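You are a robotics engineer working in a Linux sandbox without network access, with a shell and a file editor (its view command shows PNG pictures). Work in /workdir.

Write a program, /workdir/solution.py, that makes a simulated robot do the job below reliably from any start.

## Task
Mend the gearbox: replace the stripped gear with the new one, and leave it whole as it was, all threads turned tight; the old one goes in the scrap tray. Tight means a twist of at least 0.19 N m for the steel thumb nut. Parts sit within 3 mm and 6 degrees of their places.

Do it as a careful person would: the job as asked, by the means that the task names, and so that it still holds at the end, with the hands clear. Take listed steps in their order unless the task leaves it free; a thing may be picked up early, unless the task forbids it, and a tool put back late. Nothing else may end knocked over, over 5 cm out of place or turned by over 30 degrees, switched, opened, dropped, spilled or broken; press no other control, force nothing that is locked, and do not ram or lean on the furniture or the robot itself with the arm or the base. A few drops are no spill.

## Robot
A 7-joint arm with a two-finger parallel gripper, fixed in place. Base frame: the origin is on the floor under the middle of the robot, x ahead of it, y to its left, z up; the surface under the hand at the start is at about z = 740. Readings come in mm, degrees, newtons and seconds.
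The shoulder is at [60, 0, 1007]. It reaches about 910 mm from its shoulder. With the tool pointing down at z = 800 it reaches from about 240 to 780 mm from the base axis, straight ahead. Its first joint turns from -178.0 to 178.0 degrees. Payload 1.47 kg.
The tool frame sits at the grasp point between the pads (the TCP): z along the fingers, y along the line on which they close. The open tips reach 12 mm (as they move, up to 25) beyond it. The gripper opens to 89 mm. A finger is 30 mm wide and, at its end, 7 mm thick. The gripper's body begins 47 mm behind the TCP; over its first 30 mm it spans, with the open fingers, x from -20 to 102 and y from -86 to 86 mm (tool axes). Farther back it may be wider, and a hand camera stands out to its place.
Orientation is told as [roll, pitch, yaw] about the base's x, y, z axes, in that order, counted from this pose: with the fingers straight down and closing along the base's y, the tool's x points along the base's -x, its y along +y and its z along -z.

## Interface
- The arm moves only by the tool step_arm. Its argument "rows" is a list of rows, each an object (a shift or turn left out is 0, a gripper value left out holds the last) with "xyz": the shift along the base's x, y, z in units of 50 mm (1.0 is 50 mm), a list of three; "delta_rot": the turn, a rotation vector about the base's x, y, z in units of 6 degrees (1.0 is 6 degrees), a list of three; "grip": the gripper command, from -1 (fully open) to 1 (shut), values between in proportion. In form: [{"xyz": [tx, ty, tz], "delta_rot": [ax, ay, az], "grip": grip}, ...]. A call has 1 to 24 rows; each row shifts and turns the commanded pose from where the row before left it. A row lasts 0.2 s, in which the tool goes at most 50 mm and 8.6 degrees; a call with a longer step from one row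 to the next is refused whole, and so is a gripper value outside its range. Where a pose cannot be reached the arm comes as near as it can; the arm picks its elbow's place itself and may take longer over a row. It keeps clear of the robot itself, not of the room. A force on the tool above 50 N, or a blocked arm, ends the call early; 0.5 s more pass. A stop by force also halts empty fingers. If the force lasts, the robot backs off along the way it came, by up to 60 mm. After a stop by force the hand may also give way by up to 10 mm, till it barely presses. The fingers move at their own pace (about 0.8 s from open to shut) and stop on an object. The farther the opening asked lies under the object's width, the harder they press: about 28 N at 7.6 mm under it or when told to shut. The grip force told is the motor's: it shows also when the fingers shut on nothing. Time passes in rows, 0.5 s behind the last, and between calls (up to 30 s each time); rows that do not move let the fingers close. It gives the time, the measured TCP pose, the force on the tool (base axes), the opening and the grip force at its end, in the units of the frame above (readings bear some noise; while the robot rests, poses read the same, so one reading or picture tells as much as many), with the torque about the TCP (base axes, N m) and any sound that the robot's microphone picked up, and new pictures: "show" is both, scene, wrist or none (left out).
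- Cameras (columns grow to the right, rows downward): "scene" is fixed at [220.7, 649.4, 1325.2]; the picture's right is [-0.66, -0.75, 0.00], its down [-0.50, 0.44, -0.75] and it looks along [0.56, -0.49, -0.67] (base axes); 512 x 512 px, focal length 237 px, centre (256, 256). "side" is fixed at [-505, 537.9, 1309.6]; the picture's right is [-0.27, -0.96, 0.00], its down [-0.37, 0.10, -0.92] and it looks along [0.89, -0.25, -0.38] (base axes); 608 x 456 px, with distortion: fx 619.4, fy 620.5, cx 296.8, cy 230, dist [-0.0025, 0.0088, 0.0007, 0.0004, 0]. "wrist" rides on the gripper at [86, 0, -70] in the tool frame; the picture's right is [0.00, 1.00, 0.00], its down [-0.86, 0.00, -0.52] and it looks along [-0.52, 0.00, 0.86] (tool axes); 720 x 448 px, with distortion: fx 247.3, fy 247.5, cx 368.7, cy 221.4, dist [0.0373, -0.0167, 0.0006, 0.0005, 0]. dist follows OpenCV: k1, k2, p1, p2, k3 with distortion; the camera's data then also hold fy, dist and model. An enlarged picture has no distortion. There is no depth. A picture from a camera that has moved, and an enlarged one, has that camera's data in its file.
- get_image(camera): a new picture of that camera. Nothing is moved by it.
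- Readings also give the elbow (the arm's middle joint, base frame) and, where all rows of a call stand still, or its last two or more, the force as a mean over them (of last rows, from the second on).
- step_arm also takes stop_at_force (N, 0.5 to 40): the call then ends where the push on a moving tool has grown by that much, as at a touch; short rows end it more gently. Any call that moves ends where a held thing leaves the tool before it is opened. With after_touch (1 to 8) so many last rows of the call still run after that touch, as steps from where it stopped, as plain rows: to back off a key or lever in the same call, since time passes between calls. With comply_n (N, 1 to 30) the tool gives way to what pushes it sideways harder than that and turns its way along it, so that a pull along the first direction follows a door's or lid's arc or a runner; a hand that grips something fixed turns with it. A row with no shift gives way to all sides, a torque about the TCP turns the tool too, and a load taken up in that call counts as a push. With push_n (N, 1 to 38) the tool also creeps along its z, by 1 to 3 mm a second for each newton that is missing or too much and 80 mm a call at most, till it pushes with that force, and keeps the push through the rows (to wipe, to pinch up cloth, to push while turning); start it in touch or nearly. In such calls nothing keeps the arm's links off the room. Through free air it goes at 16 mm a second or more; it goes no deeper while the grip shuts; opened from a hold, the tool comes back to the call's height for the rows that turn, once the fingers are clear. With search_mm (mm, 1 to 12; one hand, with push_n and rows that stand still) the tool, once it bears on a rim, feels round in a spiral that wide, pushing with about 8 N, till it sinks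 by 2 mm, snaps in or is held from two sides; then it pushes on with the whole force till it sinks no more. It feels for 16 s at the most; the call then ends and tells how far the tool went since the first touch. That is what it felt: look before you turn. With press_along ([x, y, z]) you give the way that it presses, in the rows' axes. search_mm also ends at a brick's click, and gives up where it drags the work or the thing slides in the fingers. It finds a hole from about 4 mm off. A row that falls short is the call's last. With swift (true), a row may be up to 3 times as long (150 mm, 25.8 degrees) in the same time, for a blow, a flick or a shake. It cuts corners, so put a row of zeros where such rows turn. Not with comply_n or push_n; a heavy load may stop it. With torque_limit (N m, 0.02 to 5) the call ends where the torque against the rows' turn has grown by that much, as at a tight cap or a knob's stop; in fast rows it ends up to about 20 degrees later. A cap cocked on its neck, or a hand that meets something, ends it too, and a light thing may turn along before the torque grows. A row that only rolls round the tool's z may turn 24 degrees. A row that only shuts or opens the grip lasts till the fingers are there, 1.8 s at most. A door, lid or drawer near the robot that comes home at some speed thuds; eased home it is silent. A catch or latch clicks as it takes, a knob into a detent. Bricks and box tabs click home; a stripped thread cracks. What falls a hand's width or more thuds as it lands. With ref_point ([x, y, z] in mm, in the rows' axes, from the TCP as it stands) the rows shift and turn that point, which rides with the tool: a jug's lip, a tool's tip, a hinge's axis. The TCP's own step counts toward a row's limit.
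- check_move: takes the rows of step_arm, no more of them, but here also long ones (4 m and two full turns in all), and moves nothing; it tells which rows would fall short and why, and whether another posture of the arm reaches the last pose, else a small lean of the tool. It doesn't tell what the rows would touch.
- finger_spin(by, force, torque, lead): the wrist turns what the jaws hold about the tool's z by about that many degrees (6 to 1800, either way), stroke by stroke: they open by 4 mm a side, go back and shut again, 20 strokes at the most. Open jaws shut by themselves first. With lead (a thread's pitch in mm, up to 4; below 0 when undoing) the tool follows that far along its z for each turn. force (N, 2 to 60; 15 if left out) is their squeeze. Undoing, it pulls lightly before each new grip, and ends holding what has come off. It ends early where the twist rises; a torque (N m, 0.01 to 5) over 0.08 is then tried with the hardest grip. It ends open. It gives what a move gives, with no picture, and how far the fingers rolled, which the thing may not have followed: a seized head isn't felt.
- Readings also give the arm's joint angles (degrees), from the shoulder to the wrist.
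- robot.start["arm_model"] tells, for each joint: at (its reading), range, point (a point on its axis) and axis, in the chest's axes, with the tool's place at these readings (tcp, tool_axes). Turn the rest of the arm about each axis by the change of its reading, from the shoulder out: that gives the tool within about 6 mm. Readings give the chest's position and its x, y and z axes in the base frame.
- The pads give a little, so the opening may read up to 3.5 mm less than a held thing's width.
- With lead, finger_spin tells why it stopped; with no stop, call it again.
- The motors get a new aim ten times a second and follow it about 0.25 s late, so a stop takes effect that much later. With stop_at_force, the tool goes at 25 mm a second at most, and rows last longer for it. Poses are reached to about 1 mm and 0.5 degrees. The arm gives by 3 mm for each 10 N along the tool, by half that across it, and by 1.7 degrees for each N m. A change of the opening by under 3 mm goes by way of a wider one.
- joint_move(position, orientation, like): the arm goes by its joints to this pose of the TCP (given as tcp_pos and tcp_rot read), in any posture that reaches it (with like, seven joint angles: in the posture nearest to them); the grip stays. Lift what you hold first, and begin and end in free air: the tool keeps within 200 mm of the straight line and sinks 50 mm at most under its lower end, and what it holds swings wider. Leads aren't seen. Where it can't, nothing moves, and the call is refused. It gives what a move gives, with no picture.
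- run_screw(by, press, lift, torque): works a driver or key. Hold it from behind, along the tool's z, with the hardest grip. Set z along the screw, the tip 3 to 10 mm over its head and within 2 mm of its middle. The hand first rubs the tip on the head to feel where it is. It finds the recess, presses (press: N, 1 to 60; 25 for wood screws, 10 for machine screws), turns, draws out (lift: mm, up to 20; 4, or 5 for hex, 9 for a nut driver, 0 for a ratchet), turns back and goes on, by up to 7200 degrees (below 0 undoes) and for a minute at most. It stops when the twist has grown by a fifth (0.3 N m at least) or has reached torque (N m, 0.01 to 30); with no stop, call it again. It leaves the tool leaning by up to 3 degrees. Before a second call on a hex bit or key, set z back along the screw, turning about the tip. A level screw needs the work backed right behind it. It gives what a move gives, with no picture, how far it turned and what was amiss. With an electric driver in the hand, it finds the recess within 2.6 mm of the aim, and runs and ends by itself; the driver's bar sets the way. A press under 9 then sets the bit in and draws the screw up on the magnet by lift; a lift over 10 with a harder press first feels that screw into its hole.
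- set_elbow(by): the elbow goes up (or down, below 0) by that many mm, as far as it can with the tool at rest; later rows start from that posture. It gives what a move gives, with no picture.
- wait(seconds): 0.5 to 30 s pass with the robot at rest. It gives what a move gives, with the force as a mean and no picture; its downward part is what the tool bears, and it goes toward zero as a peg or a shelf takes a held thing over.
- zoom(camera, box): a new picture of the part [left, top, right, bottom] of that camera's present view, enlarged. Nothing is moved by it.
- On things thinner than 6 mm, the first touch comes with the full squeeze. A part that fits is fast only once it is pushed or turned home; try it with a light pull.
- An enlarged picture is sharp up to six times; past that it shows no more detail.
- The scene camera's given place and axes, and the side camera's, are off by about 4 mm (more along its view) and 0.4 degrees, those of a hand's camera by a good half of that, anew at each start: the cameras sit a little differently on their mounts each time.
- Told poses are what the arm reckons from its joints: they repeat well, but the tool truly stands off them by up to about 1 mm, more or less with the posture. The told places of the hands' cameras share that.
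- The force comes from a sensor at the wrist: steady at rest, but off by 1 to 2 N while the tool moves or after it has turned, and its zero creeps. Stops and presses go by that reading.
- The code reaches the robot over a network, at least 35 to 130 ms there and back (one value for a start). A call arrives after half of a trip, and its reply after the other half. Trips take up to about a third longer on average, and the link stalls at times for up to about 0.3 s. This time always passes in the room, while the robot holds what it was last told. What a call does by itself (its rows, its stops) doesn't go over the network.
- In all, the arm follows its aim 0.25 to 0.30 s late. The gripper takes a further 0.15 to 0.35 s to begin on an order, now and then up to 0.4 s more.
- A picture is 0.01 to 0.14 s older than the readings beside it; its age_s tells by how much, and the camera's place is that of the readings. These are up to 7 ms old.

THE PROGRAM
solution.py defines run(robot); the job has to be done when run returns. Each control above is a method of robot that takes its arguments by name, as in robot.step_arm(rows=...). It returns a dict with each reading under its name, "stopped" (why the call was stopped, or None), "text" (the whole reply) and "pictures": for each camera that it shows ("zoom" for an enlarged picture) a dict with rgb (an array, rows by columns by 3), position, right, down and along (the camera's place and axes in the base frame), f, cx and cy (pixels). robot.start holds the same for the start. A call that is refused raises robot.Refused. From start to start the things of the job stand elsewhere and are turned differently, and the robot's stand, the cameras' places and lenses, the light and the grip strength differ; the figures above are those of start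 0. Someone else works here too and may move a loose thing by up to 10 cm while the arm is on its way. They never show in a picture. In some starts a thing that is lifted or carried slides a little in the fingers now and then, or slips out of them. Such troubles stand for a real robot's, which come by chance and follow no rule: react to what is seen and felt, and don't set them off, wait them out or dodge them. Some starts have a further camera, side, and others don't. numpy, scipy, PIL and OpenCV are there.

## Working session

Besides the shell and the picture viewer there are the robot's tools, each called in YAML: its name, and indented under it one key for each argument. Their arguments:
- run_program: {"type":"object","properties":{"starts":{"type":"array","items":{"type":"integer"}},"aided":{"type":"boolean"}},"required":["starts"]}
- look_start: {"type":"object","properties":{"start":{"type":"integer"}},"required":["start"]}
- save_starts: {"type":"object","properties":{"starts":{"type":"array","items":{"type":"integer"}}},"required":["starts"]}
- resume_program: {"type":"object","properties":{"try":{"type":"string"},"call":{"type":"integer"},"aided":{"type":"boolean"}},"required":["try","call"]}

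Start 0 reads:
t: 0.0
tcp_pos: [412.9, 301.8, 1089.8]
tcp_rot: [0.1, 0.1, -0.1]
ft_force: [0.0, 0.0, 0.0]
moment: [0.0, 0.0, 0.0]
gripper_width: 88.9
finger_force: 0.0
joint angles: [40.0, -2.7, 0.5, 99.8, 0.2, 82.8, -139.5]
elbow: [88.9, 24.9, 1302.1]
chest position: [-0.2, -0.1, 1006.9]
chest axes: [[1.0, 0.0, 0.0], [0.0, 1.0, 0.0], [0.0, 0.0, 1.0]]
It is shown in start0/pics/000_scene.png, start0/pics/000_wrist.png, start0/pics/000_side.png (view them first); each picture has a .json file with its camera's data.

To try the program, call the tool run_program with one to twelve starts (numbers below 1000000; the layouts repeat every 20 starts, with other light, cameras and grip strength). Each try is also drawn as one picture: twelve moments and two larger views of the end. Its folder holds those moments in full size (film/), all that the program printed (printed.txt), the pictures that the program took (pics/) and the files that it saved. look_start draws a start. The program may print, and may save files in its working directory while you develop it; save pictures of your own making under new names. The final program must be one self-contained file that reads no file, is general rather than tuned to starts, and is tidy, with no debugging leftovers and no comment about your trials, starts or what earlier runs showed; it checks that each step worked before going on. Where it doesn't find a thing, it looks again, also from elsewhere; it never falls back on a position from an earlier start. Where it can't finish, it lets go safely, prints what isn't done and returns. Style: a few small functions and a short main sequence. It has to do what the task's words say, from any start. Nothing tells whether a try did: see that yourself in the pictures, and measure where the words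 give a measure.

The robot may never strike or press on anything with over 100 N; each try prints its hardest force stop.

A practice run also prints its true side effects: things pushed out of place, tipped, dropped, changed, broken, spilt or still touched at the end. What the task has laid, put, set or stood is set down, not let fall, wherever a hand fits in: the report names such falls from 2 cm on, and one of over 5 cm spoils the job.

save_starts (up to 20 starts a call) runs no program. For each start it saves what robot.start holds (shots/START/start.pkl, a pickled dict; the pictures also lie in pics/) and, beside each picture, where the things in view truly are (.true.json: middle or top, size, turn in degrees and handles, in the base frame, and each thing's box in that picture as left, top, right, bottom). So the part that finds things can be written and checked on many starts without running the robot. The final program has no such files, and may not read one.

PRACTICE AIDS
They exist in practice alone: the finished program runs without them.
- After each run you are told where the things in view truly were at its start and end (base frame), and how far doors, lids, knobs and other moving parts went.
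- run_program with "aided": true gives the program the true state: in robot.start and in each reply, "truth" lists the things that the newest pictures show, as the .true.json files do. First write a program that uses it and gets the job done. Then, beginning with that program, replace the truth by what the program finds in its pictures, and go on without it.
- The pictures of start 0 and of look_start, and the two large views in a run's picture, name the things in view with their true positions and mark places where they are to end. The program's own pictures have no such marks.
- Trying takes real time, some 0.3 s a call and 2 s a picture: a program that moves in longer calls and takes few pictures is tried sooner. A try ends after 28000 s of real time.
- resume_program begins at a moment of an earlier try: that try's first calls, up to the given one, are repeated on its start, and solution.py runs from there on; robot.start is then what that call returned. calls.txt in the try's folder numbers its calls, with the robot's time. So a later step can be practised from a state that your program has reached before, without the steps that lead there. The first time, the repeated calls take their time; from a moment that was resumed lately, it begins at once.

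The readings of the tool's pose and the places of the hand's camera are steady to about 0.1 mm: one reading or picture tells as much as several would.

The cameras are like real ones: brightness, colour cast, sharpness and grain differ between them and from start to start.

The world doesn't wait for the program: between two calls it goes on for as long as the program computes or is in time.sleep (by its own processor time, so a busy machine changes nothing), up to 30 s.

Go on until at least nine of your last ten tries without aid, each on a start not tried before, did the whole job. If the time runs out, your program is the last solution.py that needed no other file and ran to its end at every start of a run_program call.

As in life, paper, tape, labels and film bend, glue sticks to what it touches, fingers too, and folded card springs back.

```bash
cd /workdir; ls -laR . | head -50; cat start0/pics/*.json; nproc; free -g
```

```text
.:
total 16
drwxr-xr-x  4 agent agent 4096 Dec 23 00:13 .
drwxr-xr-x 22 root  root  4096 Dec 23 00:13 ..
drwxr-xr-x  2 agent agent 4096 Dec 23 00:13 pics
drwxr-xr-x  3 agent agent 4096 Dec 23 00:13 start0

./pics:
total 8
drwxr-xr-x 2 agent agent 4096 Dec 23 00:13 .
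drwxr-xr-x 4 agent agent 4096 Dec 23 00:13 ..

./start0:
total 12
drwxr-xr-x 3 agent agent 4096 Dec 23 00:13 .
drwxr-xr-x 4 agent agent 4096 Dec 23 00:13 ..
drwxr-xr-x 2 agent agent 4096 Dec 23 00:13 pics

./start0/pics:
total 1160
drwxr-xr-x 2 agent agent   4096 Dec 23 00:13 .
drwxr-xr-x 3 agent agent   4096 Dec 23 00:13 ..
-rw-r--r-- 1 agent agent    195 Jan  1  1970 000_scene.json
-rw-r--r-- 1 agent agent 379815 Jan  1  1970 000_scene.png
-rw-r--r-- 1 agent agent    275 Jan  1  1970 000_side.json
-rw-r--r-- 1 agent agent 393078 Jan  1  1970 000_side.png
-rw-r--r-- 1 agent agent    270 Jan  1  1970 000_wrist.json
-rw-r--r-- 1 agent agent 389812 Jan  1  1970 000_wrist.png
{"position": [220.7, 649.4, 1325.2], "right": [-0.658, -0.753, 0.0], "down": [-0.5021, 0.4388, -0.7453], "along": [0.5612, -0.4904, -0.6668], "f": 237.4, "cx": 256.0, "cy": 256.0, "age_s": 0.022}{"position": [-505.0, 537.9, 1309.6], "right": [-0.2667, -0.9638, 0.0], "down": [-0.3688, 0.102, -0.9239], "along": [0.8905, -0.2464, -0.3826], "f": 619.4, "cx": 296.8, "cy": 230.0, "fy": 620.5, "dist": [-0.0025, 0.0088, 0.0007, 0.0004, 0], "model": "radial", "age_s": 0.048}{"position": [327.2, 301.8, 1160.6], "right": [0.0012, 1.0, 0.001], "down": [0.8555, -0.0017, 0.5178], "along": [0.5178, 0.0003, -0.8555], "f": 247.3, "cx": 368.7, "cy": 221.4, "fy": 247.5, "dist": [0.0373, -0.0167, 0.0006, 0.0005, 0], "model": "radial", "age_s": 0.025}2
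               total        used        free      shared  buff/cache   available
Mem:               3           0           3           0           0           3
Swap:              0           0           0
```

View /workdir/start0/pics/000_scene.png

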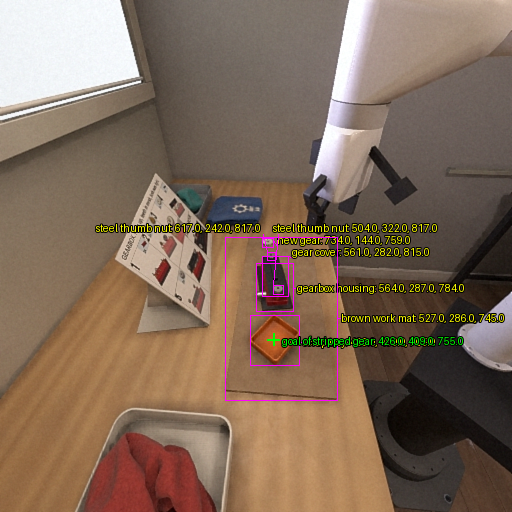

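View /workdir/start0/pics/000_wrist.png

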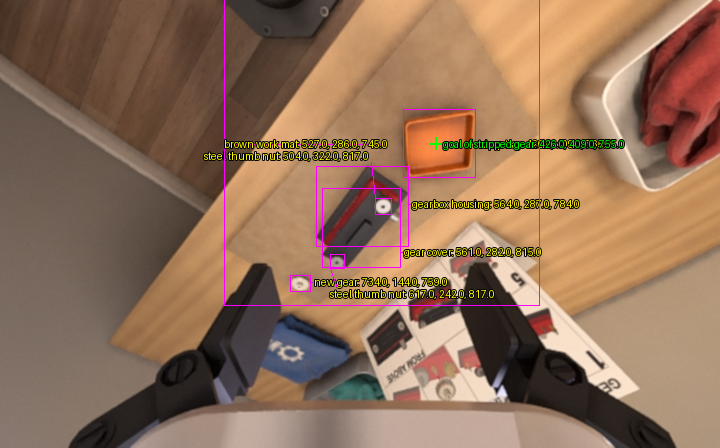

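View /workdir/start0/pics/000_side.png

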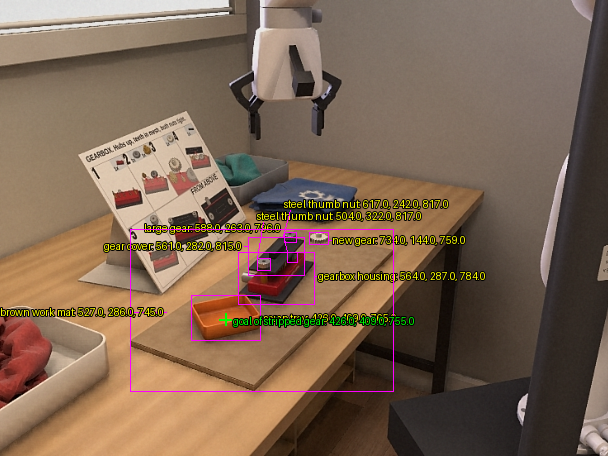

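save_starts:
  starts: [0,1,2,3,4,5,6,7,8,9,10,11,12,13,14,15,16,17,18,19]

```text
shots/0: start.pkl, pics/000_scene.true.json, pics/000_wrist.true.json, pics/000_side.true.json
shots/1: start.pkl, pics/000_scene.true.json, pics/000_wrist.true.json, pics/000_side.true.json
shots/2: start.pkl, pics/000_scene.true.json, pics/000_wrist.true.json, pics/000_side.true.json
shots/3: start.pkl, pics/000_scene.true.json, pics/000_wrist.true.json, pics/000_side.true.json
shots/4: start.pkl, pics/000_scene.true.json, pics/000_wrist.true.json, pics/000_side.true.json
shots/5: start.pkl, pics/000_scene.true.json, pics/000_wrist.true.json, pics/000_side.true.json
shots/6: start.pkl, pics/000_scene.true.json, pics/000_wrist.true.json, pics/000_side.true.json
shots/7: start.pkl, pics/000_scene.true.json, pics/000_wrist.true.json, pics/000_side.true.json
shots/8: start.pkl, pics/000_scene.true.json, pics/000_wrist.true.json, pics/000_side.true.json
shots/9: start.pkl, pics/000_scene.true.json, pics/000_wrist.true.json, pics/000_side.true.json
shots/10: start.pkl, pics/000_scene.true.json, pics/000_wrist.true.json, pics/000_side.true.json
shots/11: start.pkl, pics/000_scene.true.json, pics/000_wrist.true.json, pics/000_side.true.json
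shots/12: start.pkl, pics/000_scene.true.json, pics/000_wrist.true.json, pics/000_side.true.json
shots/13: start.pkl, pics/000_scene.true.json, pics/000_wrist.true.json, pics/000_side.true.json
shots/14: start.pkl, pics/000_scene.true.json, pics/000_wrist.true.json, pics/000_side.true.json
shots/15: start.pkl, pics/000_scene.true.json, pics/000_wrist.true.json, pics/000_side.true.json
shots/16: start.pkl, pics/000_scene.true.json, pics/000_wrist.true.json, pics/000_side.true.json
shots/17: start.pkl, pics/000_scene.true.json, pics/000_wrist.true.json, pics/000_side.true.json
shots/18: start.pkl, pics/000_scene.true.json, pics/000_wrist.true.json, pics/000_side.true.json
shots/19: start.pkl, pics/000_scene.true.json, pics/000_wrist.true.json, pics/000_side.true.json
```

```bash
cd /workdir; ls -R shots | head -40; cat shots/0/pics/*wrist*.true.json 2>/dev/null || find shots/0 -name '*.json'; python3 -c "import cv2, numpy, scipy; print(cv2.__version__, numpy.__version__, scipy.__version__)"; python3 -V; pip list 2>/dev/null
```

```text
shots:
0
1
10
11
12
13
14
15
16
17
18
19
2
3
4
5
6
7
8
9

shots/0:
pics
start.pkl

shots/0/pics:
000_scene.json
000_scene.png
000_scene.true.json
000_side.json
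000_side.png
000_side.true.json
000_wrist.json
000_wrist.png
000_wrist.true.json

shots/1:
pics
start.pkl
{"time_s": 0.0, "things": [{"name": "gearbox housing", "centre": [564.0, 287.0, 784.0], "size": [180.0, 102.0, 66.0], "yaw": -35.0, "tilt": 0, "foot_top_z": [751.0, 817.0], "box": [316, 166, 408, 246]}, {"name": "large gear", "centre": [588.0, 263.0, 796.0], "size": [51.0, 51.0, 17.0], "yaw": -35.0, "tilt": 0, "foot_top_z": [788.0, 805.0]}, {"name": "new gear", "centre": [734.0, 144.0, 759.0], "size": [43.0, 43.0, 17.0], "yaw": 57.0, "tilt": 0, "foot_top_z": [751.0, 768.0], "box": [290, 275, 310, 291]}, {"name": "gear cover", "centre": [561.0, 282.0, 815.0], "size": [160.0, 54.0, 18.0], "yaw": -35.0, "tilt": 0, "foot_top_z": [806.0, 824.0], "box": [322, 188, 400, 267]}, {"name": "steel thumb nut", "centre": [504.0, 322.0, 817.0], "size": [25.0, 24.0, 14.0], "yaw": -35.0, "tilt": 0, "foot_top_z": [810.0, 824.0], "box": [375, 198, 391, 214]}, {"name": "steel thumb nut", "centre": [617.0, 242.0, 817.0], "size": [25.0, 24.0, 14.0], "yaw": -35.0, "tilt": 0, "foot_top_z": [810.0, 824.0], "box": [330, 254, 344, 268]}, {"name": "scrap", "top": [426.0, 409.0, 755.0], "size": [94.0, 79.0], "yaw": 98.0}, {"name": "scrap tray", "centre": [426.0, 409.0, 765.0], "size": [100.0, 85.0, 28.0], "yaw": 98.0, "tilt": 0, "foot_top_z": [751.0, 779.0], "box": [403, 109, 475, 177]}, {"name": "brown work mat", "centre": [527.0, 286.0, 745.0], "size": [560.0, 245.0, 11.0], "yaw": -45.0, "tilt": 0, "foot_top_z": [740.0, 751.0], "box": [224, -11, 539, 305]}]}4.12.0 2.3.5 1.16.1
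Python 3.13.15
```

```bash
cd /workdir; cat > tools_truth.py <<'E'
import json,glob,pickle,sys
for s in range(20):
    th={}
    for f in glob.glob(f'shots/{s}/pics/*.true.json'):
        for t in json.load(open(f))['things']:
            th[(t['name'],str(t.get('centre',t.get('top'))))]=t
    st=pickle.load(open(f'shots/{s}/start.pkl','rb'))
    print('==',s,st['tcp_pos'],st['tcp_rot'],st.get('joint angles'))
    for k,t in sorted(th.items()):
        print('  ',t['name'],t.get('centre',t.get('top')),t['size'],t['yaw'],t.get('foot_top_z'))
E
python3 tools_truth.py; python3 -c "
import pickle
st=pickle.load(open('shots/0/start.pkl','rb'))
for k,v in st.items():
    if k!='pictures': print(k,':',v)
for k,v in st['pictures'].items(): print(k,{a:(b if a!='rgb' else b.shape) for a,b in v.items()})
"
```

```text
== 0 [412.9, 301.8, 1089.8] [0.1, 0.1, -0.1] [40.0, -2.7, 0.5, 99.8, 0.2, 82.8, -139.5]
   brown work mat [527.0, 286.0, 745.0] [560.0, 245.0, 11.0] -45.0 [740.0, 751.0]
   gear cover [561.0, 282.0, 815.0] [160.0, 54.0, 18.0] -35.0 [806.0, 824.0]
   gearbox housing [564.0, 287.0, 784.0] [180.0, 102.0, 66.0] -35.0 [751.0, 817.0]
   large gear [588.0, 263.0, 796.0] [51.0, 51.0, 17.0] -35.0 [788.0, 805.0]
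   new gear [734.0, 144.0, 759.0] [43.0, 43.0, 17.0] 57.0 [751.0, 768.0]
   scrap [426.0, 409.0, 755.0] [94.0, 79.0] 98.0 None
   scrap tray [426.0, 409.0, 765.0] [100.0, 85.0, 28.0] 98.0 [751.0, 779.0]
   steel thumb nut [504.0, 322.0, 817.0] [25.0, 24.0, 14.0] -35.0 [810.0, 824.0]
   steel thumb nut [617.0, 242.0, 817.0] [25.0, 24.0, 14.0] -35.0 [810.0, 824.0]
== 1 [44.7, 436.7, 1037.7] [0.0, 0.0, 0.0] [89.8, -8.2, 2.0, 114.2, 0.3, 74.0, -88.3]
   brass pinion [287.0, 359.0, 796.0] [27.0, 27.0, 17.0] -62.0 [788.0, 805.0]
   brown work mat [349.0, 328.0, 745.0] [560.0, 245.0, 11.0] -45.0 [740.0, 751.0]
   gear cover [307.0, 320.0, 815.0] [160.0, 54.0, 18.0] -62.0 [806.0, 824.0]
   gearbox housing [312.0, 323.0, 784.0] [180.0, 102.0, 66.0] -62.0 [751.0, 817.0]
   large gear [322.0, 291.0, 796.0] [51.0, 51.0, 17.0] -62.0 [788.0, 805.0]
   new gear [366.0, 466.0, 759.0] [43.0, 43.0, 17.0] 53.0 [751.0, 768.0]
   scrap [455.0, 425.0, 752.0] [94.0, 79.0] -117.0 None
   steel thumb nut [275.0, 381.0, 817.0] [25.0, 24.0, 14.0] -62.0 [810.0, 824.0]
   steel thumb nut [339.0, 259.0, 817.0] [25.0, 24.0, 14.0] -62.0 [810.0, 824.0]
   stripped gear [303.0, 330.0, 796.0] [43.0, 41.0, 17.0] -62.0 [788.0, 805.0]
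== 2 [387.1, -48.8, 1073.1] [0.0, 0.0, 0.0] [-91.7, -60.0, 47.0, 122.6, 40.6, 103.1, 127.6]
   brass pinion [498.0, 239.0, 796.0] [27.0, 27.0, 17.0] -57.0 [788.0, 805.0]
   brown work mat [525.0, 189.0, 745.0] [560.0, 245.0, 11.0] -37.0 [740.0, 751.0]
   gear cover [522.0, 202.0, 815.0] [160.0, 54.0, 18.0] -57.0 [806.0, 824.0]
   gearbox housing [527.0, 205.0, 784.0] [180.0, 102.0, 66.0] -57.0 [751.0, 817.0]
   large gear [540.0, 174.0, 796.0] [51.0, 51.0, 17.0] -57.0 [788.0, 805.0]
   new gear [585.0, 329.0, 748.0] [43.0, 43.0, 17.0] 112.0 [740.0, 757.0]
   scrap [396.0, 358.0, 755.0] [94.0, 79.0] -37.0 None
   steel thumb nut [484.0, 260.0, 817.0] [25.0, 24.0, 14.0] -57.0 [810.0, 824.0]
   steel thumb nut [560.0, 144.0, 817.0] [25.0, 24.0, 14.0] -57.0 [810.0, 824.0]
   stripped gear [517.0, 212.0, 796.0] [43.0, 41.0, 17.0] -57.0 [788.0, 805.0]
== 3 [226.1, 328.5, 1046.2] [0.0, 0.0, 0.0] [64.1, -21.6, -0.7, 125.2, -0.3, 76.4, -116.5]
   brass pinion [429.0, 310.0, 796.0] [27.0, 27.0, 17.0] -73.0 [788.0, 805.0]
   brown work mat [453.0, 246.0, 745.0] [560.0, 245.0, 11.0] -46.0 [740.0, 751.0]
   gear cover [442.0, 267.0, 815.0] [160.0, 54.0, 18.0] -73.0 [806.0, 824.0]
   gearbox housing [447.0, 269.0, 784.0] [180.0, 102.0, 66.0] -73.0 [751.0, 817.0]
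   large gear [451.0, 236.0, 796.0] [51.0, 51.0, 17.0] -73.0 [788.0, 805.0]
   new gear [530.0, 138.0, 759.0] [43.0, 43.0, 17.0] 15.0 [751.0, 768.0]
   scrap [351.0, 432.0, 755.0] [94.0, 79.0] -46.0 None
   scrap tray [351.0, 432.0, 765.0] [100.0, 85.0, 28.0] -46.0 [751.0, 779.0]
   steel thumb nut [422.0, 334.0, 817.0] [25.0, 24.0, 14.0] -73.0 [810.0, 824.0]
   steel thumb nut [462.0, 201.0, 817.0] [25.0, 24.0, 14.0] -73.0 [810.0, 824.0]
   stripped gear [439.0, 279.0, 796.0] [43.0, 41.0, 17.0] -73.0 [788.0, 805.0]
== 4 [178.0, 493.5, 1016.2] [0.0, 0.0, 0.0] [76.3, 5.7, 0.2, 102.0, 0.0, 72.3, -103.4]
   brass pinion [400.0, 216.0, 796.0] [27.0, 27.0, 17.0] -38.0 [788.0, 805.0]
   brown work mat [437.0, 254.0, 745.0] [560.0, 245.0, 11.0] -42.0 [740.0, 751.0]
   gear cover [435.0, 189.0, 815.0] [160.0, 54.0, 18.0] -38.0 [806.0, 824.0]
   gearbox housing [439.0, 194.0, 784.0] [180.0, 102.0, 66.0] -38.0 [751.0, 817.0]
   large gear [461.0, 169.0, 796.0] [51.0, 51.0, 17.0] -38.0 [788.0, 805.0]
   new gear [622.0, 276.0, 755.0] [43.0, 43.0, 17.0] -48.0 [739.0, 770.0]
stopped : None
text : t: 0.0
tcp_pos: [412.9, 301.8, 1089.8]
tcp_rot: [0.1, 0.1, -0.1]
ft_force: [0.0, 0.0, 0.0]
moment: [0.0, 0.0, 0.0]
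gripper_width: 88.9
finger_force: 0.0
joint angles: [40.0, -2.7, 0.5, 99.8, 0.2, 82.8, -139.5]
elbow: [88.9, 24.9, 1302.1]
chest position: [-0.2, -0.1, 1006.9]
chest axes: [[1.0, 0.0, 0.0], [0.0, 1.0, 0.0], [0.0, 0.0, 1.0]]
t : 0.0
tcp_pos : [412.9, 301.8, 1089.8]
tcp_rot : [0.1, 0.1, -0.1]
ft_force : [0.0, 0.0, 0.0]
moment : [0.0, 0.0, 0.0]
gripper_width : 88.9
finger_force : 0.0
joint angles : [40.0, -2.7, 0.5, 99.8, 0.2, 82.8, -139.5]
elbow : [88.9, 24.9, 1302.1]
chest position : [-0.2, -0.1, 1006.9]
chest axes : [[1.0, 0.0, 0.0], [0.0, 1.0, 0.0], [0.0, 0.0, 1.0]]
arm_model : {'at': [39.98, -2.7, 0.47, 99.83, 0.18, 82.84, -139.5], 'range': [[-175.0, 175.0], [-116.0, 118.0], [-175.0, 175.0], [-3.0, 181.0], [-175.0, 175.0], [-95.0, 178.0], [-175.0, 175.0]], 'point': [[60.0, 0.0, 0.0], [60.0, 0.0, 0.0], [49.4, -8.9, 292.7], [89.3, 25.2, 295.1], [355.3, 251.9, 329.5], [355.3, 251.9, 329.5], [413.0, 301.4, 232.6]], 'axis': [[0.0, 0.0, 1.0], [-0.6425, 0.7663, 0.0], [-0.0361, -0.0303, 0.9989], [-0.6488, 0.761, -0.0004], [0.7551, 0.6437, -0.1241], [-0.6485, 0.7612, 0.0026], [-0.0013, 0.0023, -1.0]], 'slides': [False, False, False, False, False, False, False], 'tcp': [412.8, 301.8, 82.8], 'tool_axes': [[-1.0, 0.0013, 0.0013], [0.0013, 1.0, 0.0023], [-0.0013, 0.0023, -1.0]]}
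scene {'position': array([ 220.7,  649.4, 1325.2]), 'right': array([-0.658, -0.753,  0.   ]), 'down': array([-0.5021,  0.4388, -0.7453]), 'along': array([ 0.5612, -0.4904, -0.6668]), 'f': 237.4, 'cx': 256.0, 'cy': 256.0, 'age_s': 0.022, 'rgb': (512, 512, 3)}
wrist {'position': array([ 327.2,  301.8, 1160.6]), 'right': array([0.0012, 1.    , 0.001 ]), 'down': array([ 0.8555, -0.0017,  0.5178]), 'along': array([ 5.178e-01,  3.000e-04, -8.555e-01]), 'f': 247.3, 'cx': 368.7, 'cy': 221.4, 'fy': 247.5, 'dist': array([ 0.0373, -0.0167,  0.0006,  0.0005,  0.    ]), 'model': 'radial', 'age_s': 0.025, 'rgb': (448, 720, 3)}
side {'position': array([-505. ,  537.9, 1309.6]), 'right': array([-0.2667, -0.9638,  0.    ]), 'down': array([-0.3688,  0.102 , -0.9239]), 'along': array([ 0.8905, -0.2464, -0.3826]), 'f': 619.4, 'cx': 296.8, 'cy': 230.0, 'fy': 620.5, 'dist': array([-0.0025,  0.0088,  0.0007,  0.0004,  0.    ]), 'model': 'radial', 'age_s': 0.048, 'rgb': (456, 608, 3)}Traceback (most recent call last):
  File "/workdir/tools_truth.py", line 10, in <module>
    print('  ',t['name'],t.get('centre',t.get('top')),t['size'],t['yaw'],t.get('foot_top_z'))
                                                      ~^^^^^^^^
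KeyError: 'size'
```

```bash
cd /workdir; mkdir -p my; python3 -c "
import cv2,numpy as np
for cam in ['wrist','scene']:
  for h in range(2):
    ims=[cv2.imread(f'shots/{s}/pics/000_{cam}.png') for s in range(h*10,h*10+10)]
    ims+= [np.zeros_like(ims[0])]*2
    n=3 if cam=='wrist' else 4
    cv2.imwrite(f'my/all_{cam}{h}.png',np.vstack([np.hstack(ims[i:i+n]) for i in range(0,12,n)]))
"
```

```text
(no output)
```

```bash
cd /workdir; cat > tools_truth.py <<'E'
import json,glob,pickle,sys
for s in range(4,20):
    th={}
    for f in glob.glob(f'shots/{s}/pics/*.true.json'):
        for t in json.load(open(f))['things']:
            th[(t['name'],str(t.get('centre',t.get('top'))))]=t
    st=pickle.load(open(f'shots/{s}/start.pkl','rb'))
    print('==',s,st['tcp_pos'],st['tcp_rot'],st.get('joint angles'))
    for k,t in sorted(th.items()):
        if t['name'] in('brass pinion','large gear','gearbox housing','steel thumb nut','scrap tray'):continue
        if 'size' not in t: print('  ',t); continue
        print('  ',t['name'],t.get('centre',t.get('top')),t['size'],t['yaw'],t.get('tilt'),t.get('foot_top_z'))
E
python3 tools_truth.py
```

```text
== 4 [178.0, 493.5, 1016.2] [0.0, 0.0, 0.0] [76.3, 5.7, 0.2, 102.0, 0.0, 72.3, -103.4]
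   brown work mat [437.0, 254.0, 745.0] [560.0, 245.0, 11.0] -42.0 0 [740.0, 751.0]
   gear cover [435.0, 189.0, 815.0] [160.0, 54.0, 18.0] -38.0 0 [806.0, 824.0]
   new gear [622.0, 276.0, 755.0] [43.0, 43.0, 17.0] -48.0 17 [739.0, 770.0]
   {'name': 'red t-shirt', 'centre': [241.0, 731.0, 779.0], 'corners': [[140.0, 672.0, 746.0], [330.0, 700.0, 806.0], [333.0, 770.0, 790.0], [147.0, 812.0, 747.0]], 'top_z': 849.0, 'own_corners': [[302.0, 707.0, 745.0], [233.0, 709.0, 745.0], [174.0, 815.0, 745.0], [252.0, 777.0, 745.0]], 'lies_open': 0.17, 'neck': [243.0, 755.0, 823.0], 'box': [334, 277, 404, 364]}
   scrap [484.0, 364.0, 755.0] [94.0, 79.0] -96.0 None None
   stripped gear [427.0, 197.0, 796.0] [43.0, 41.0, 17.0] -38.0 0 [788.0, 805.0]
   white basket [219.0, 735.0, 770.0] [290.0, 220.0, 60.0] -45.0 0 [740.0, 800.0]
== 5 [35.2, 493.5, 1039.8] [0.0, 0.0, 0.0] [92.1, 2.8, 0.7, 101.6, 0.0, 75.5, -87.1]
   gear cover [408.0, 370.0, 815.0] [160.0, 54.0, 18.0] -50.0 0 [806.0, 824.0]
   new gear [590.0, 308.0, 759.0] [43.0, 43.0, 17.0] -11.0 0 [751.0, 768.0]
   scrap [430.0, 549.0, 755.0] [94.0, 79.0] -8.0 None None
   stripped gear [401.0, 379.0, 796.0] [43.0, 41.0, 17.0] -50.0 0 [788.0, 805.0]
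== 6 [197.7, 409.8, 1086.7] [0.0, 0.0, 0.0] [71.0, -8.9, 0.4, 107.0, 0.1, 81.9, -108.6]
   brown work mat [459.0, 377.0, 745.0] [560.0, 245.0, 11.0] -48.0 0 [740.0, 751.0]
   gear cover [467.0, 356.0, 815.0] [160.0, 54.0, 18.0] -102.0 0 [806.0, 824.0]
   new gear [564.0, 531.0, 748.0] [43.0, 43.0, 17.0] 42.0 0 [740.0, 757.0]
   scrap [406.0, 528.0, 755.0] [94.0, 79.0] 102.0 None None
   stripped gear [471.0, 367.0, 796.0] [43.0, 41.0, 17.0] -102.0 0 [788.0, 805.0]
== 7 [452.5, 95.9, 1043.4] [0.0, 0.0, 0.0] [55.1, -18.4, -35.8, 119.2, -11.0, 76.2, -156.5]
   brown work mat [378.0, 248.0, 745.0] [560.0, 245.0, 11.0] -43.0 0 [740.0, 751.0]
   gear cover [392.0, 300.0, 815.0] [160.0, 54.0, 18.0] -47.0 0 [806.0, 824.0]
   gearbox leaflet [652.0, 436.0, 873.0] [420.0, 193.0, 265.0] -53.0 0 [740.0, 1005.0]
   new gear [552.0, 258.0, 758.0] [43.0, 43.0, 17.0] 3.0 30 [736.0, 781.0]
   scrap [266.0, 429.0, 755.0] [94.0, 79.0] -43.0 None None
   stripped gear [385.0, 309.0, 796.0] [43.0, 41.0, 17.0] -47.0 0 [788.0, 805.0]
== 8 [241.2, 364.5, 1031.8] [0.0, 0.0, 0.0] [64.7, -13.9, -1.0, 120.8, -0.3, 73.0, -116.2]
   brown work mat [396.0, 424.0, 745.0] [560.0, 245.0, 11.0] -43.0 0 [740.0, 751.0]
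   gear cover [412.0, 406.0, 815.0] [160.0, 54.0, 18.0] -34.0 0 [806.0, 824.0]
   new gear [614.0, 276.0, 759.0] [43.0, 43.0, 17.0] 9.0 0 [751.0, 768.0]
   scrap [392.0, 604.0, 754.0] [94.0, 79.0] 133.0 None None
   stripped gear [403.0, 414.0, 796.0] [43.0, 41.0, 17.0] -34.0 0 [788.0, 805.0]
== 9 [432.2, -32.2, 1026.4] [-0.2, -0.1, 0.1] [75.9, -50.9, -56.4, 124.3, -40.5, 90.0, -147.7]
   brown work mat [411.0, -65.0, 745.0] [560.0, 245.0, 11.0] -84.0 0 [740.0, 751.0]
   gear cover [376.0, -32.0, 815.0] [160.0, 54.0, 18.0] -81.0 0 [806.0, 824.0]
   gearbox leaflet [741.0, 3.0, 873.0] [420.0, 193.0, 265.0] -103.0 0 [740.0, 1005.0]
   new gear [490.0, -102.0, 759.0] [43.0, 43.0, 17.0] 175.0 0 [751.0, 768.0]
   scrap [444.0, 145.0, 755.0] [94.0, 79.0] -84.0 None None
   stripped gear [375.0, -20.0, 796.0] [43.0, 41.0, 17.0] -81.0 0 [788.0, 805.0]
== 10 [481.1, 15.4, 1016.8] [-0.1, -0.1, 0.0] [85.9, -38.3, -65.8, 118.0, -34.9, 81.7, -148.5]
   brown work mat [482.0, 280.0, 745.0] [560.0, 245.0, 11.0] -48.0 0 [740.0, 751.0]
   gear cover [451.0, 279.0, 815.0] [160.0, 54.0, 18.0] -35.0 0 [806.0, 824.0]
   new gear [713.0, 199.0, 759.0] [43.0, 43.0, 17.0] 48.0 0 [751.0, 768.0]
   scrap [385.0, 469.0, 755.0] [94.0, 79.0] -48.0 None None
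   stripped gear [442.0, 286.0, 796.0] [43.0, 41.0, 17.0] -35.0 0 [788.0, 805.0]
== 11 [395.5, 219.5, 1061.3] [0.0, -0.2, 0.1] [55.3, -16.3, -19.0, 117.3, -5.5, 78.1, -142.0]
   brown work mat [468.0, 276.0, 745.0] [560.0, 245.0, 11.0] -43.0 0 [740.0, 751.0]
   gear cover [456.0, 293.0, 815.0] [160.0, 54.0, 18.0] -43.0 0 [806.0, 824.0]
   new gear [618.0, 293.0, 759.0] [43.0, 43.0, 17.0] 55.0 0 [751.0, 768.0]
   scrap [356.0, 457.0, 755.0] [94.0, 79.0] -43.0 None None
   stripped gear [449.0, 302.0, 796.0] [43.0, 41.0, 17.0] -43.0 0 [788.0, 805.0]
== 12 [370.2, 128.1, 1083.1] [0.0, 0.0, 0.0] [69.2, -35.2, -33.3, 123.3, -18.5, 87.4, -138.2]
   brown work mat [520.0, 277.0, 745.0] [560.0, 245.0, 11.0] -43.0 0 [740.0, 751.0]
   gear cover [501.0, 306.0, 815.0] [160.0, 54.0, 18.0] -11.0 0 [806.0, 824.0]
   new gear [656.0, 110.0, 759.0] [43.0, 43.0, 17.0] 130.0 0 [751.0, 768.0]
   scrap [408.0, 458.0, 755.0] [94.0, 79.0] -43.0 None None
   stripped gear [490.0, 309.0, 796.0] [43.0, 41.0, 17.0] -11.0 0 [788.0, 805.0]
== 13 [436.7, 300.5, 1038.4] [0.0, 0.0, 0.1] [37.7, 0.5, 0.9, 104.6, 0.0, 74.9, -141.5]
   brown work mat [475.0, 336.0, 745.0] [560.0, 245.0, 11.0] -45.0 0 [740.0, 751.0]
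   gear cover [446.0, 344.0, 815.0] [160.0, 54.0, 18.0] -64.0 0 [806.0, 824.0]
   new gear [600.0, 278.0, 759.0] [43.0, 43.0, 17.0] -124.0 0 [751.0, 768.0]
   scrap [544.0, 476.0, 752.0] [94.0, 79.0] 17.0 None None
   stripped gear [442.0, 355.0, 796.0] [43.0, 41.0, 17.0] -64.0 0 [788.0, 805.0]
== 14 [367.8, 134.3, 1094.6] [0.1, 0.1, -0.3] [68.0, -33.9, -31.6, 121.1, -16.8, 88.7, -138.3]
   brown work mat [509.0, 304.0, 745.0] [560.0, 245.0, 11.0] -51.0 0 [740.0, 751.0]
   gear cover [462.0, 304.0, 815.0] [160.0, 54.0, 18.0] -31.0 0 [806.0, 824.0]
   new gear [633.0, 183.0, 759.0] [43.0, 43.0, 17.0] -143.0 0 [751.0, 768.0]
   scrap [422.0, 498.0, 755.0] [94.0, 79.0] -51.0 None None
   stripped gear [452.0, 311.0, 796.0] [43.0, 41.0, 17.0] -31.0 0 [788.0, 805.0]
== 15 [242.5, 461.7, 1062.1] [0.0, -0.1, 0.0] [64.9, 3.3, 3.7, 97.4, -0.3, 79.2, -111.4]
   brown work mat [452.0, 299.0, 745.0] [560.0, 245.0, 11.0] -36.0 0 [740.0, 751.0]
   gear cover [458.0, 278.0, 815.0] [160.0, 54.0, 18.0] -41.0 0 [806.0, 824.0]
   new gear [569.0, 184.0, 759.0] [43.0, 43.0, 17.0] -145.0 0 [751.0, 768.0]
   {'name': 'red t-shirt', 'centre': [276.0, 766.0, 779.0], 'corners': [[175.0, 707.0, 746.0], [366.0, 735.0, 806.0], [368.0, 805.0, 790.0], [183.0, 847.0, 747.0]], 'top_z': 849.0, 'own_corners': [[337.0, 742.0, 745.0], [268.0, 745.0, 745.0], [209.0, 851.0, 745.0], [288.0, 812.0, 745.0]], 'lies_open': 0.17, 'neck': [278.0, 791.0, 823.0], 'box': [140, 329, 178, 349]}
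   scrap [330.0, 400.0, 755.0] [94.0, 79.0] -147.0 None None
   stripped gear [450.0, 287.0, 796.0] [43.0, 41.0, 17.0] -41.0 0 [788.0, 805.0]
   white basket [255.0, 771.0, 770.0] [290.0, 220.0, 60.0] -45.0 0 [740.0, 800.0]
== 16 [349.2, 127.4, 1041.1] [0.0, 0.0, 0.0] [62.3, -37.7, -28.6, 133.3, -17.3, 81.3, -138.3]
   brown work mat [455.0, 266.0, 745.0] [560.0, 245.0, 11.0] -44.0 0 [740.0, 751.0]
   gear cover [458.0, 243.0, 815.0] [160.0, 54.0, 18.0] -40.0 0 [806.0, 824.0]
   new gear [462.0, 407.0, 759.0] [43.0, 43.0, 17.0] -159.0 0 [751.0, 768.0]
   scrap [347.0, 449.0, 755.0] [94.0, 79.0] -44.0 None None
   stripped gear [450.0, 251.0, 796.0] [43.0, 41.0, 17.0] -40.0 0 [788.0, 805.0]
== 17 [366.7, 215.4, 1087.9] [0.0, 0.0, 0.0] [56.4, -21.0, -17.1, 117.0, -6.1, 83.3, -138.9]
   brown work mat [377.0, 313.0, 745.0] [560.0, 245.0, 11.0] -37.0 0 [740.0, 751.0]
   gear cover [349.0, 327.0, 815.0] [160.0, 54.0, 18.0] -82.0 0 [806.0, 824.0]
   new gear [476.0, 250.0, 759.0] [43.0, 43.0, 17.0] 29.0 0 [751.0, 768.0]
   scrap [245.0, 479.0, 755.0] [94.0, 79.0] -37.0 None None
   stripped gear [348.0, 338.0, 796.0] [43.0, 41.0, 17.0] -82.0 0 [788.0, 805.0]
== 18 [158.7, 369.3, 1012.3] [0.0, 0.0, 0.0] [75.7, -18.3, -0.6, 128.0, -0.2, 70.3, -104.8]
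   brown work mat [417.0, 260.0, 745.0] [560.0, 245.0, 11.0] -35.0 0 [740.0, 751.0]
   gear cover [439.0, 268.0, 815.0] [160.0, 54.0, 18.0] -51.0 0 [806.0, 824.0]
   new gear [624.0, 226.0, 759.0] [43.0, 43.0, 17.0] 19.0 0 [751.0, 768.0]
   {'name': 'red t-shirt', 'centre': [241.0, 731.0, 779.0], 'corners': [[140.0, 672.0, 746.0], [330.0, 700.0, 806.0], [333.0, 770.0, 790.0], [147.0, 812.0, 747.0]], 'top_z': 849.0, 'own_corners': [[302.0, 707.0, 745.0], [233.0, 709.0, 745.0], [174.0, 815.0, 745.0], [252.0, 777.0, 745.0]], 'lies_open': 0.17, 'neck': [243.0, 755.0, 823.0], 'box': [155, 456, 290, 512]}
   scrap [279.0, 422.0, 755.0] [94.0, 79.0] -35.0 None None
   stripped gear [433.0, 278.0, 796.0] [43.0, 41.0, 17.0] -51.0 0 [788.0, 805.0]
== 19 [457.0, -72.4, 1025.2] [0.0, 0.0, 0.0] [-39.4, -16.2, 25.8, 122.2, 7.3, 72.5, 163.3]
   brown work mat [445.0, 260.0, 745.0] [560.0, 245.0, 11.0] -41.0 0 [740.0, 751.0]
   gear cover [471.0, 310.0, 815.0] [160.0, 54.0, 18.0] -40.0 0 [806.0, 824.0]
   new gear [632.0, 197.0, 759.0] [43.0, 43.0, 17.0] -46.0 0 [751.0, 768.0]
   scrap [326.0, 435.0, 755.0] [94.0, 79.0] -41.0 None None
   stripped gear [463.0, 318.0, 796.0] [43.0, 41.0, 17.0] -40.0 0 [788.0, 805.0]
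```

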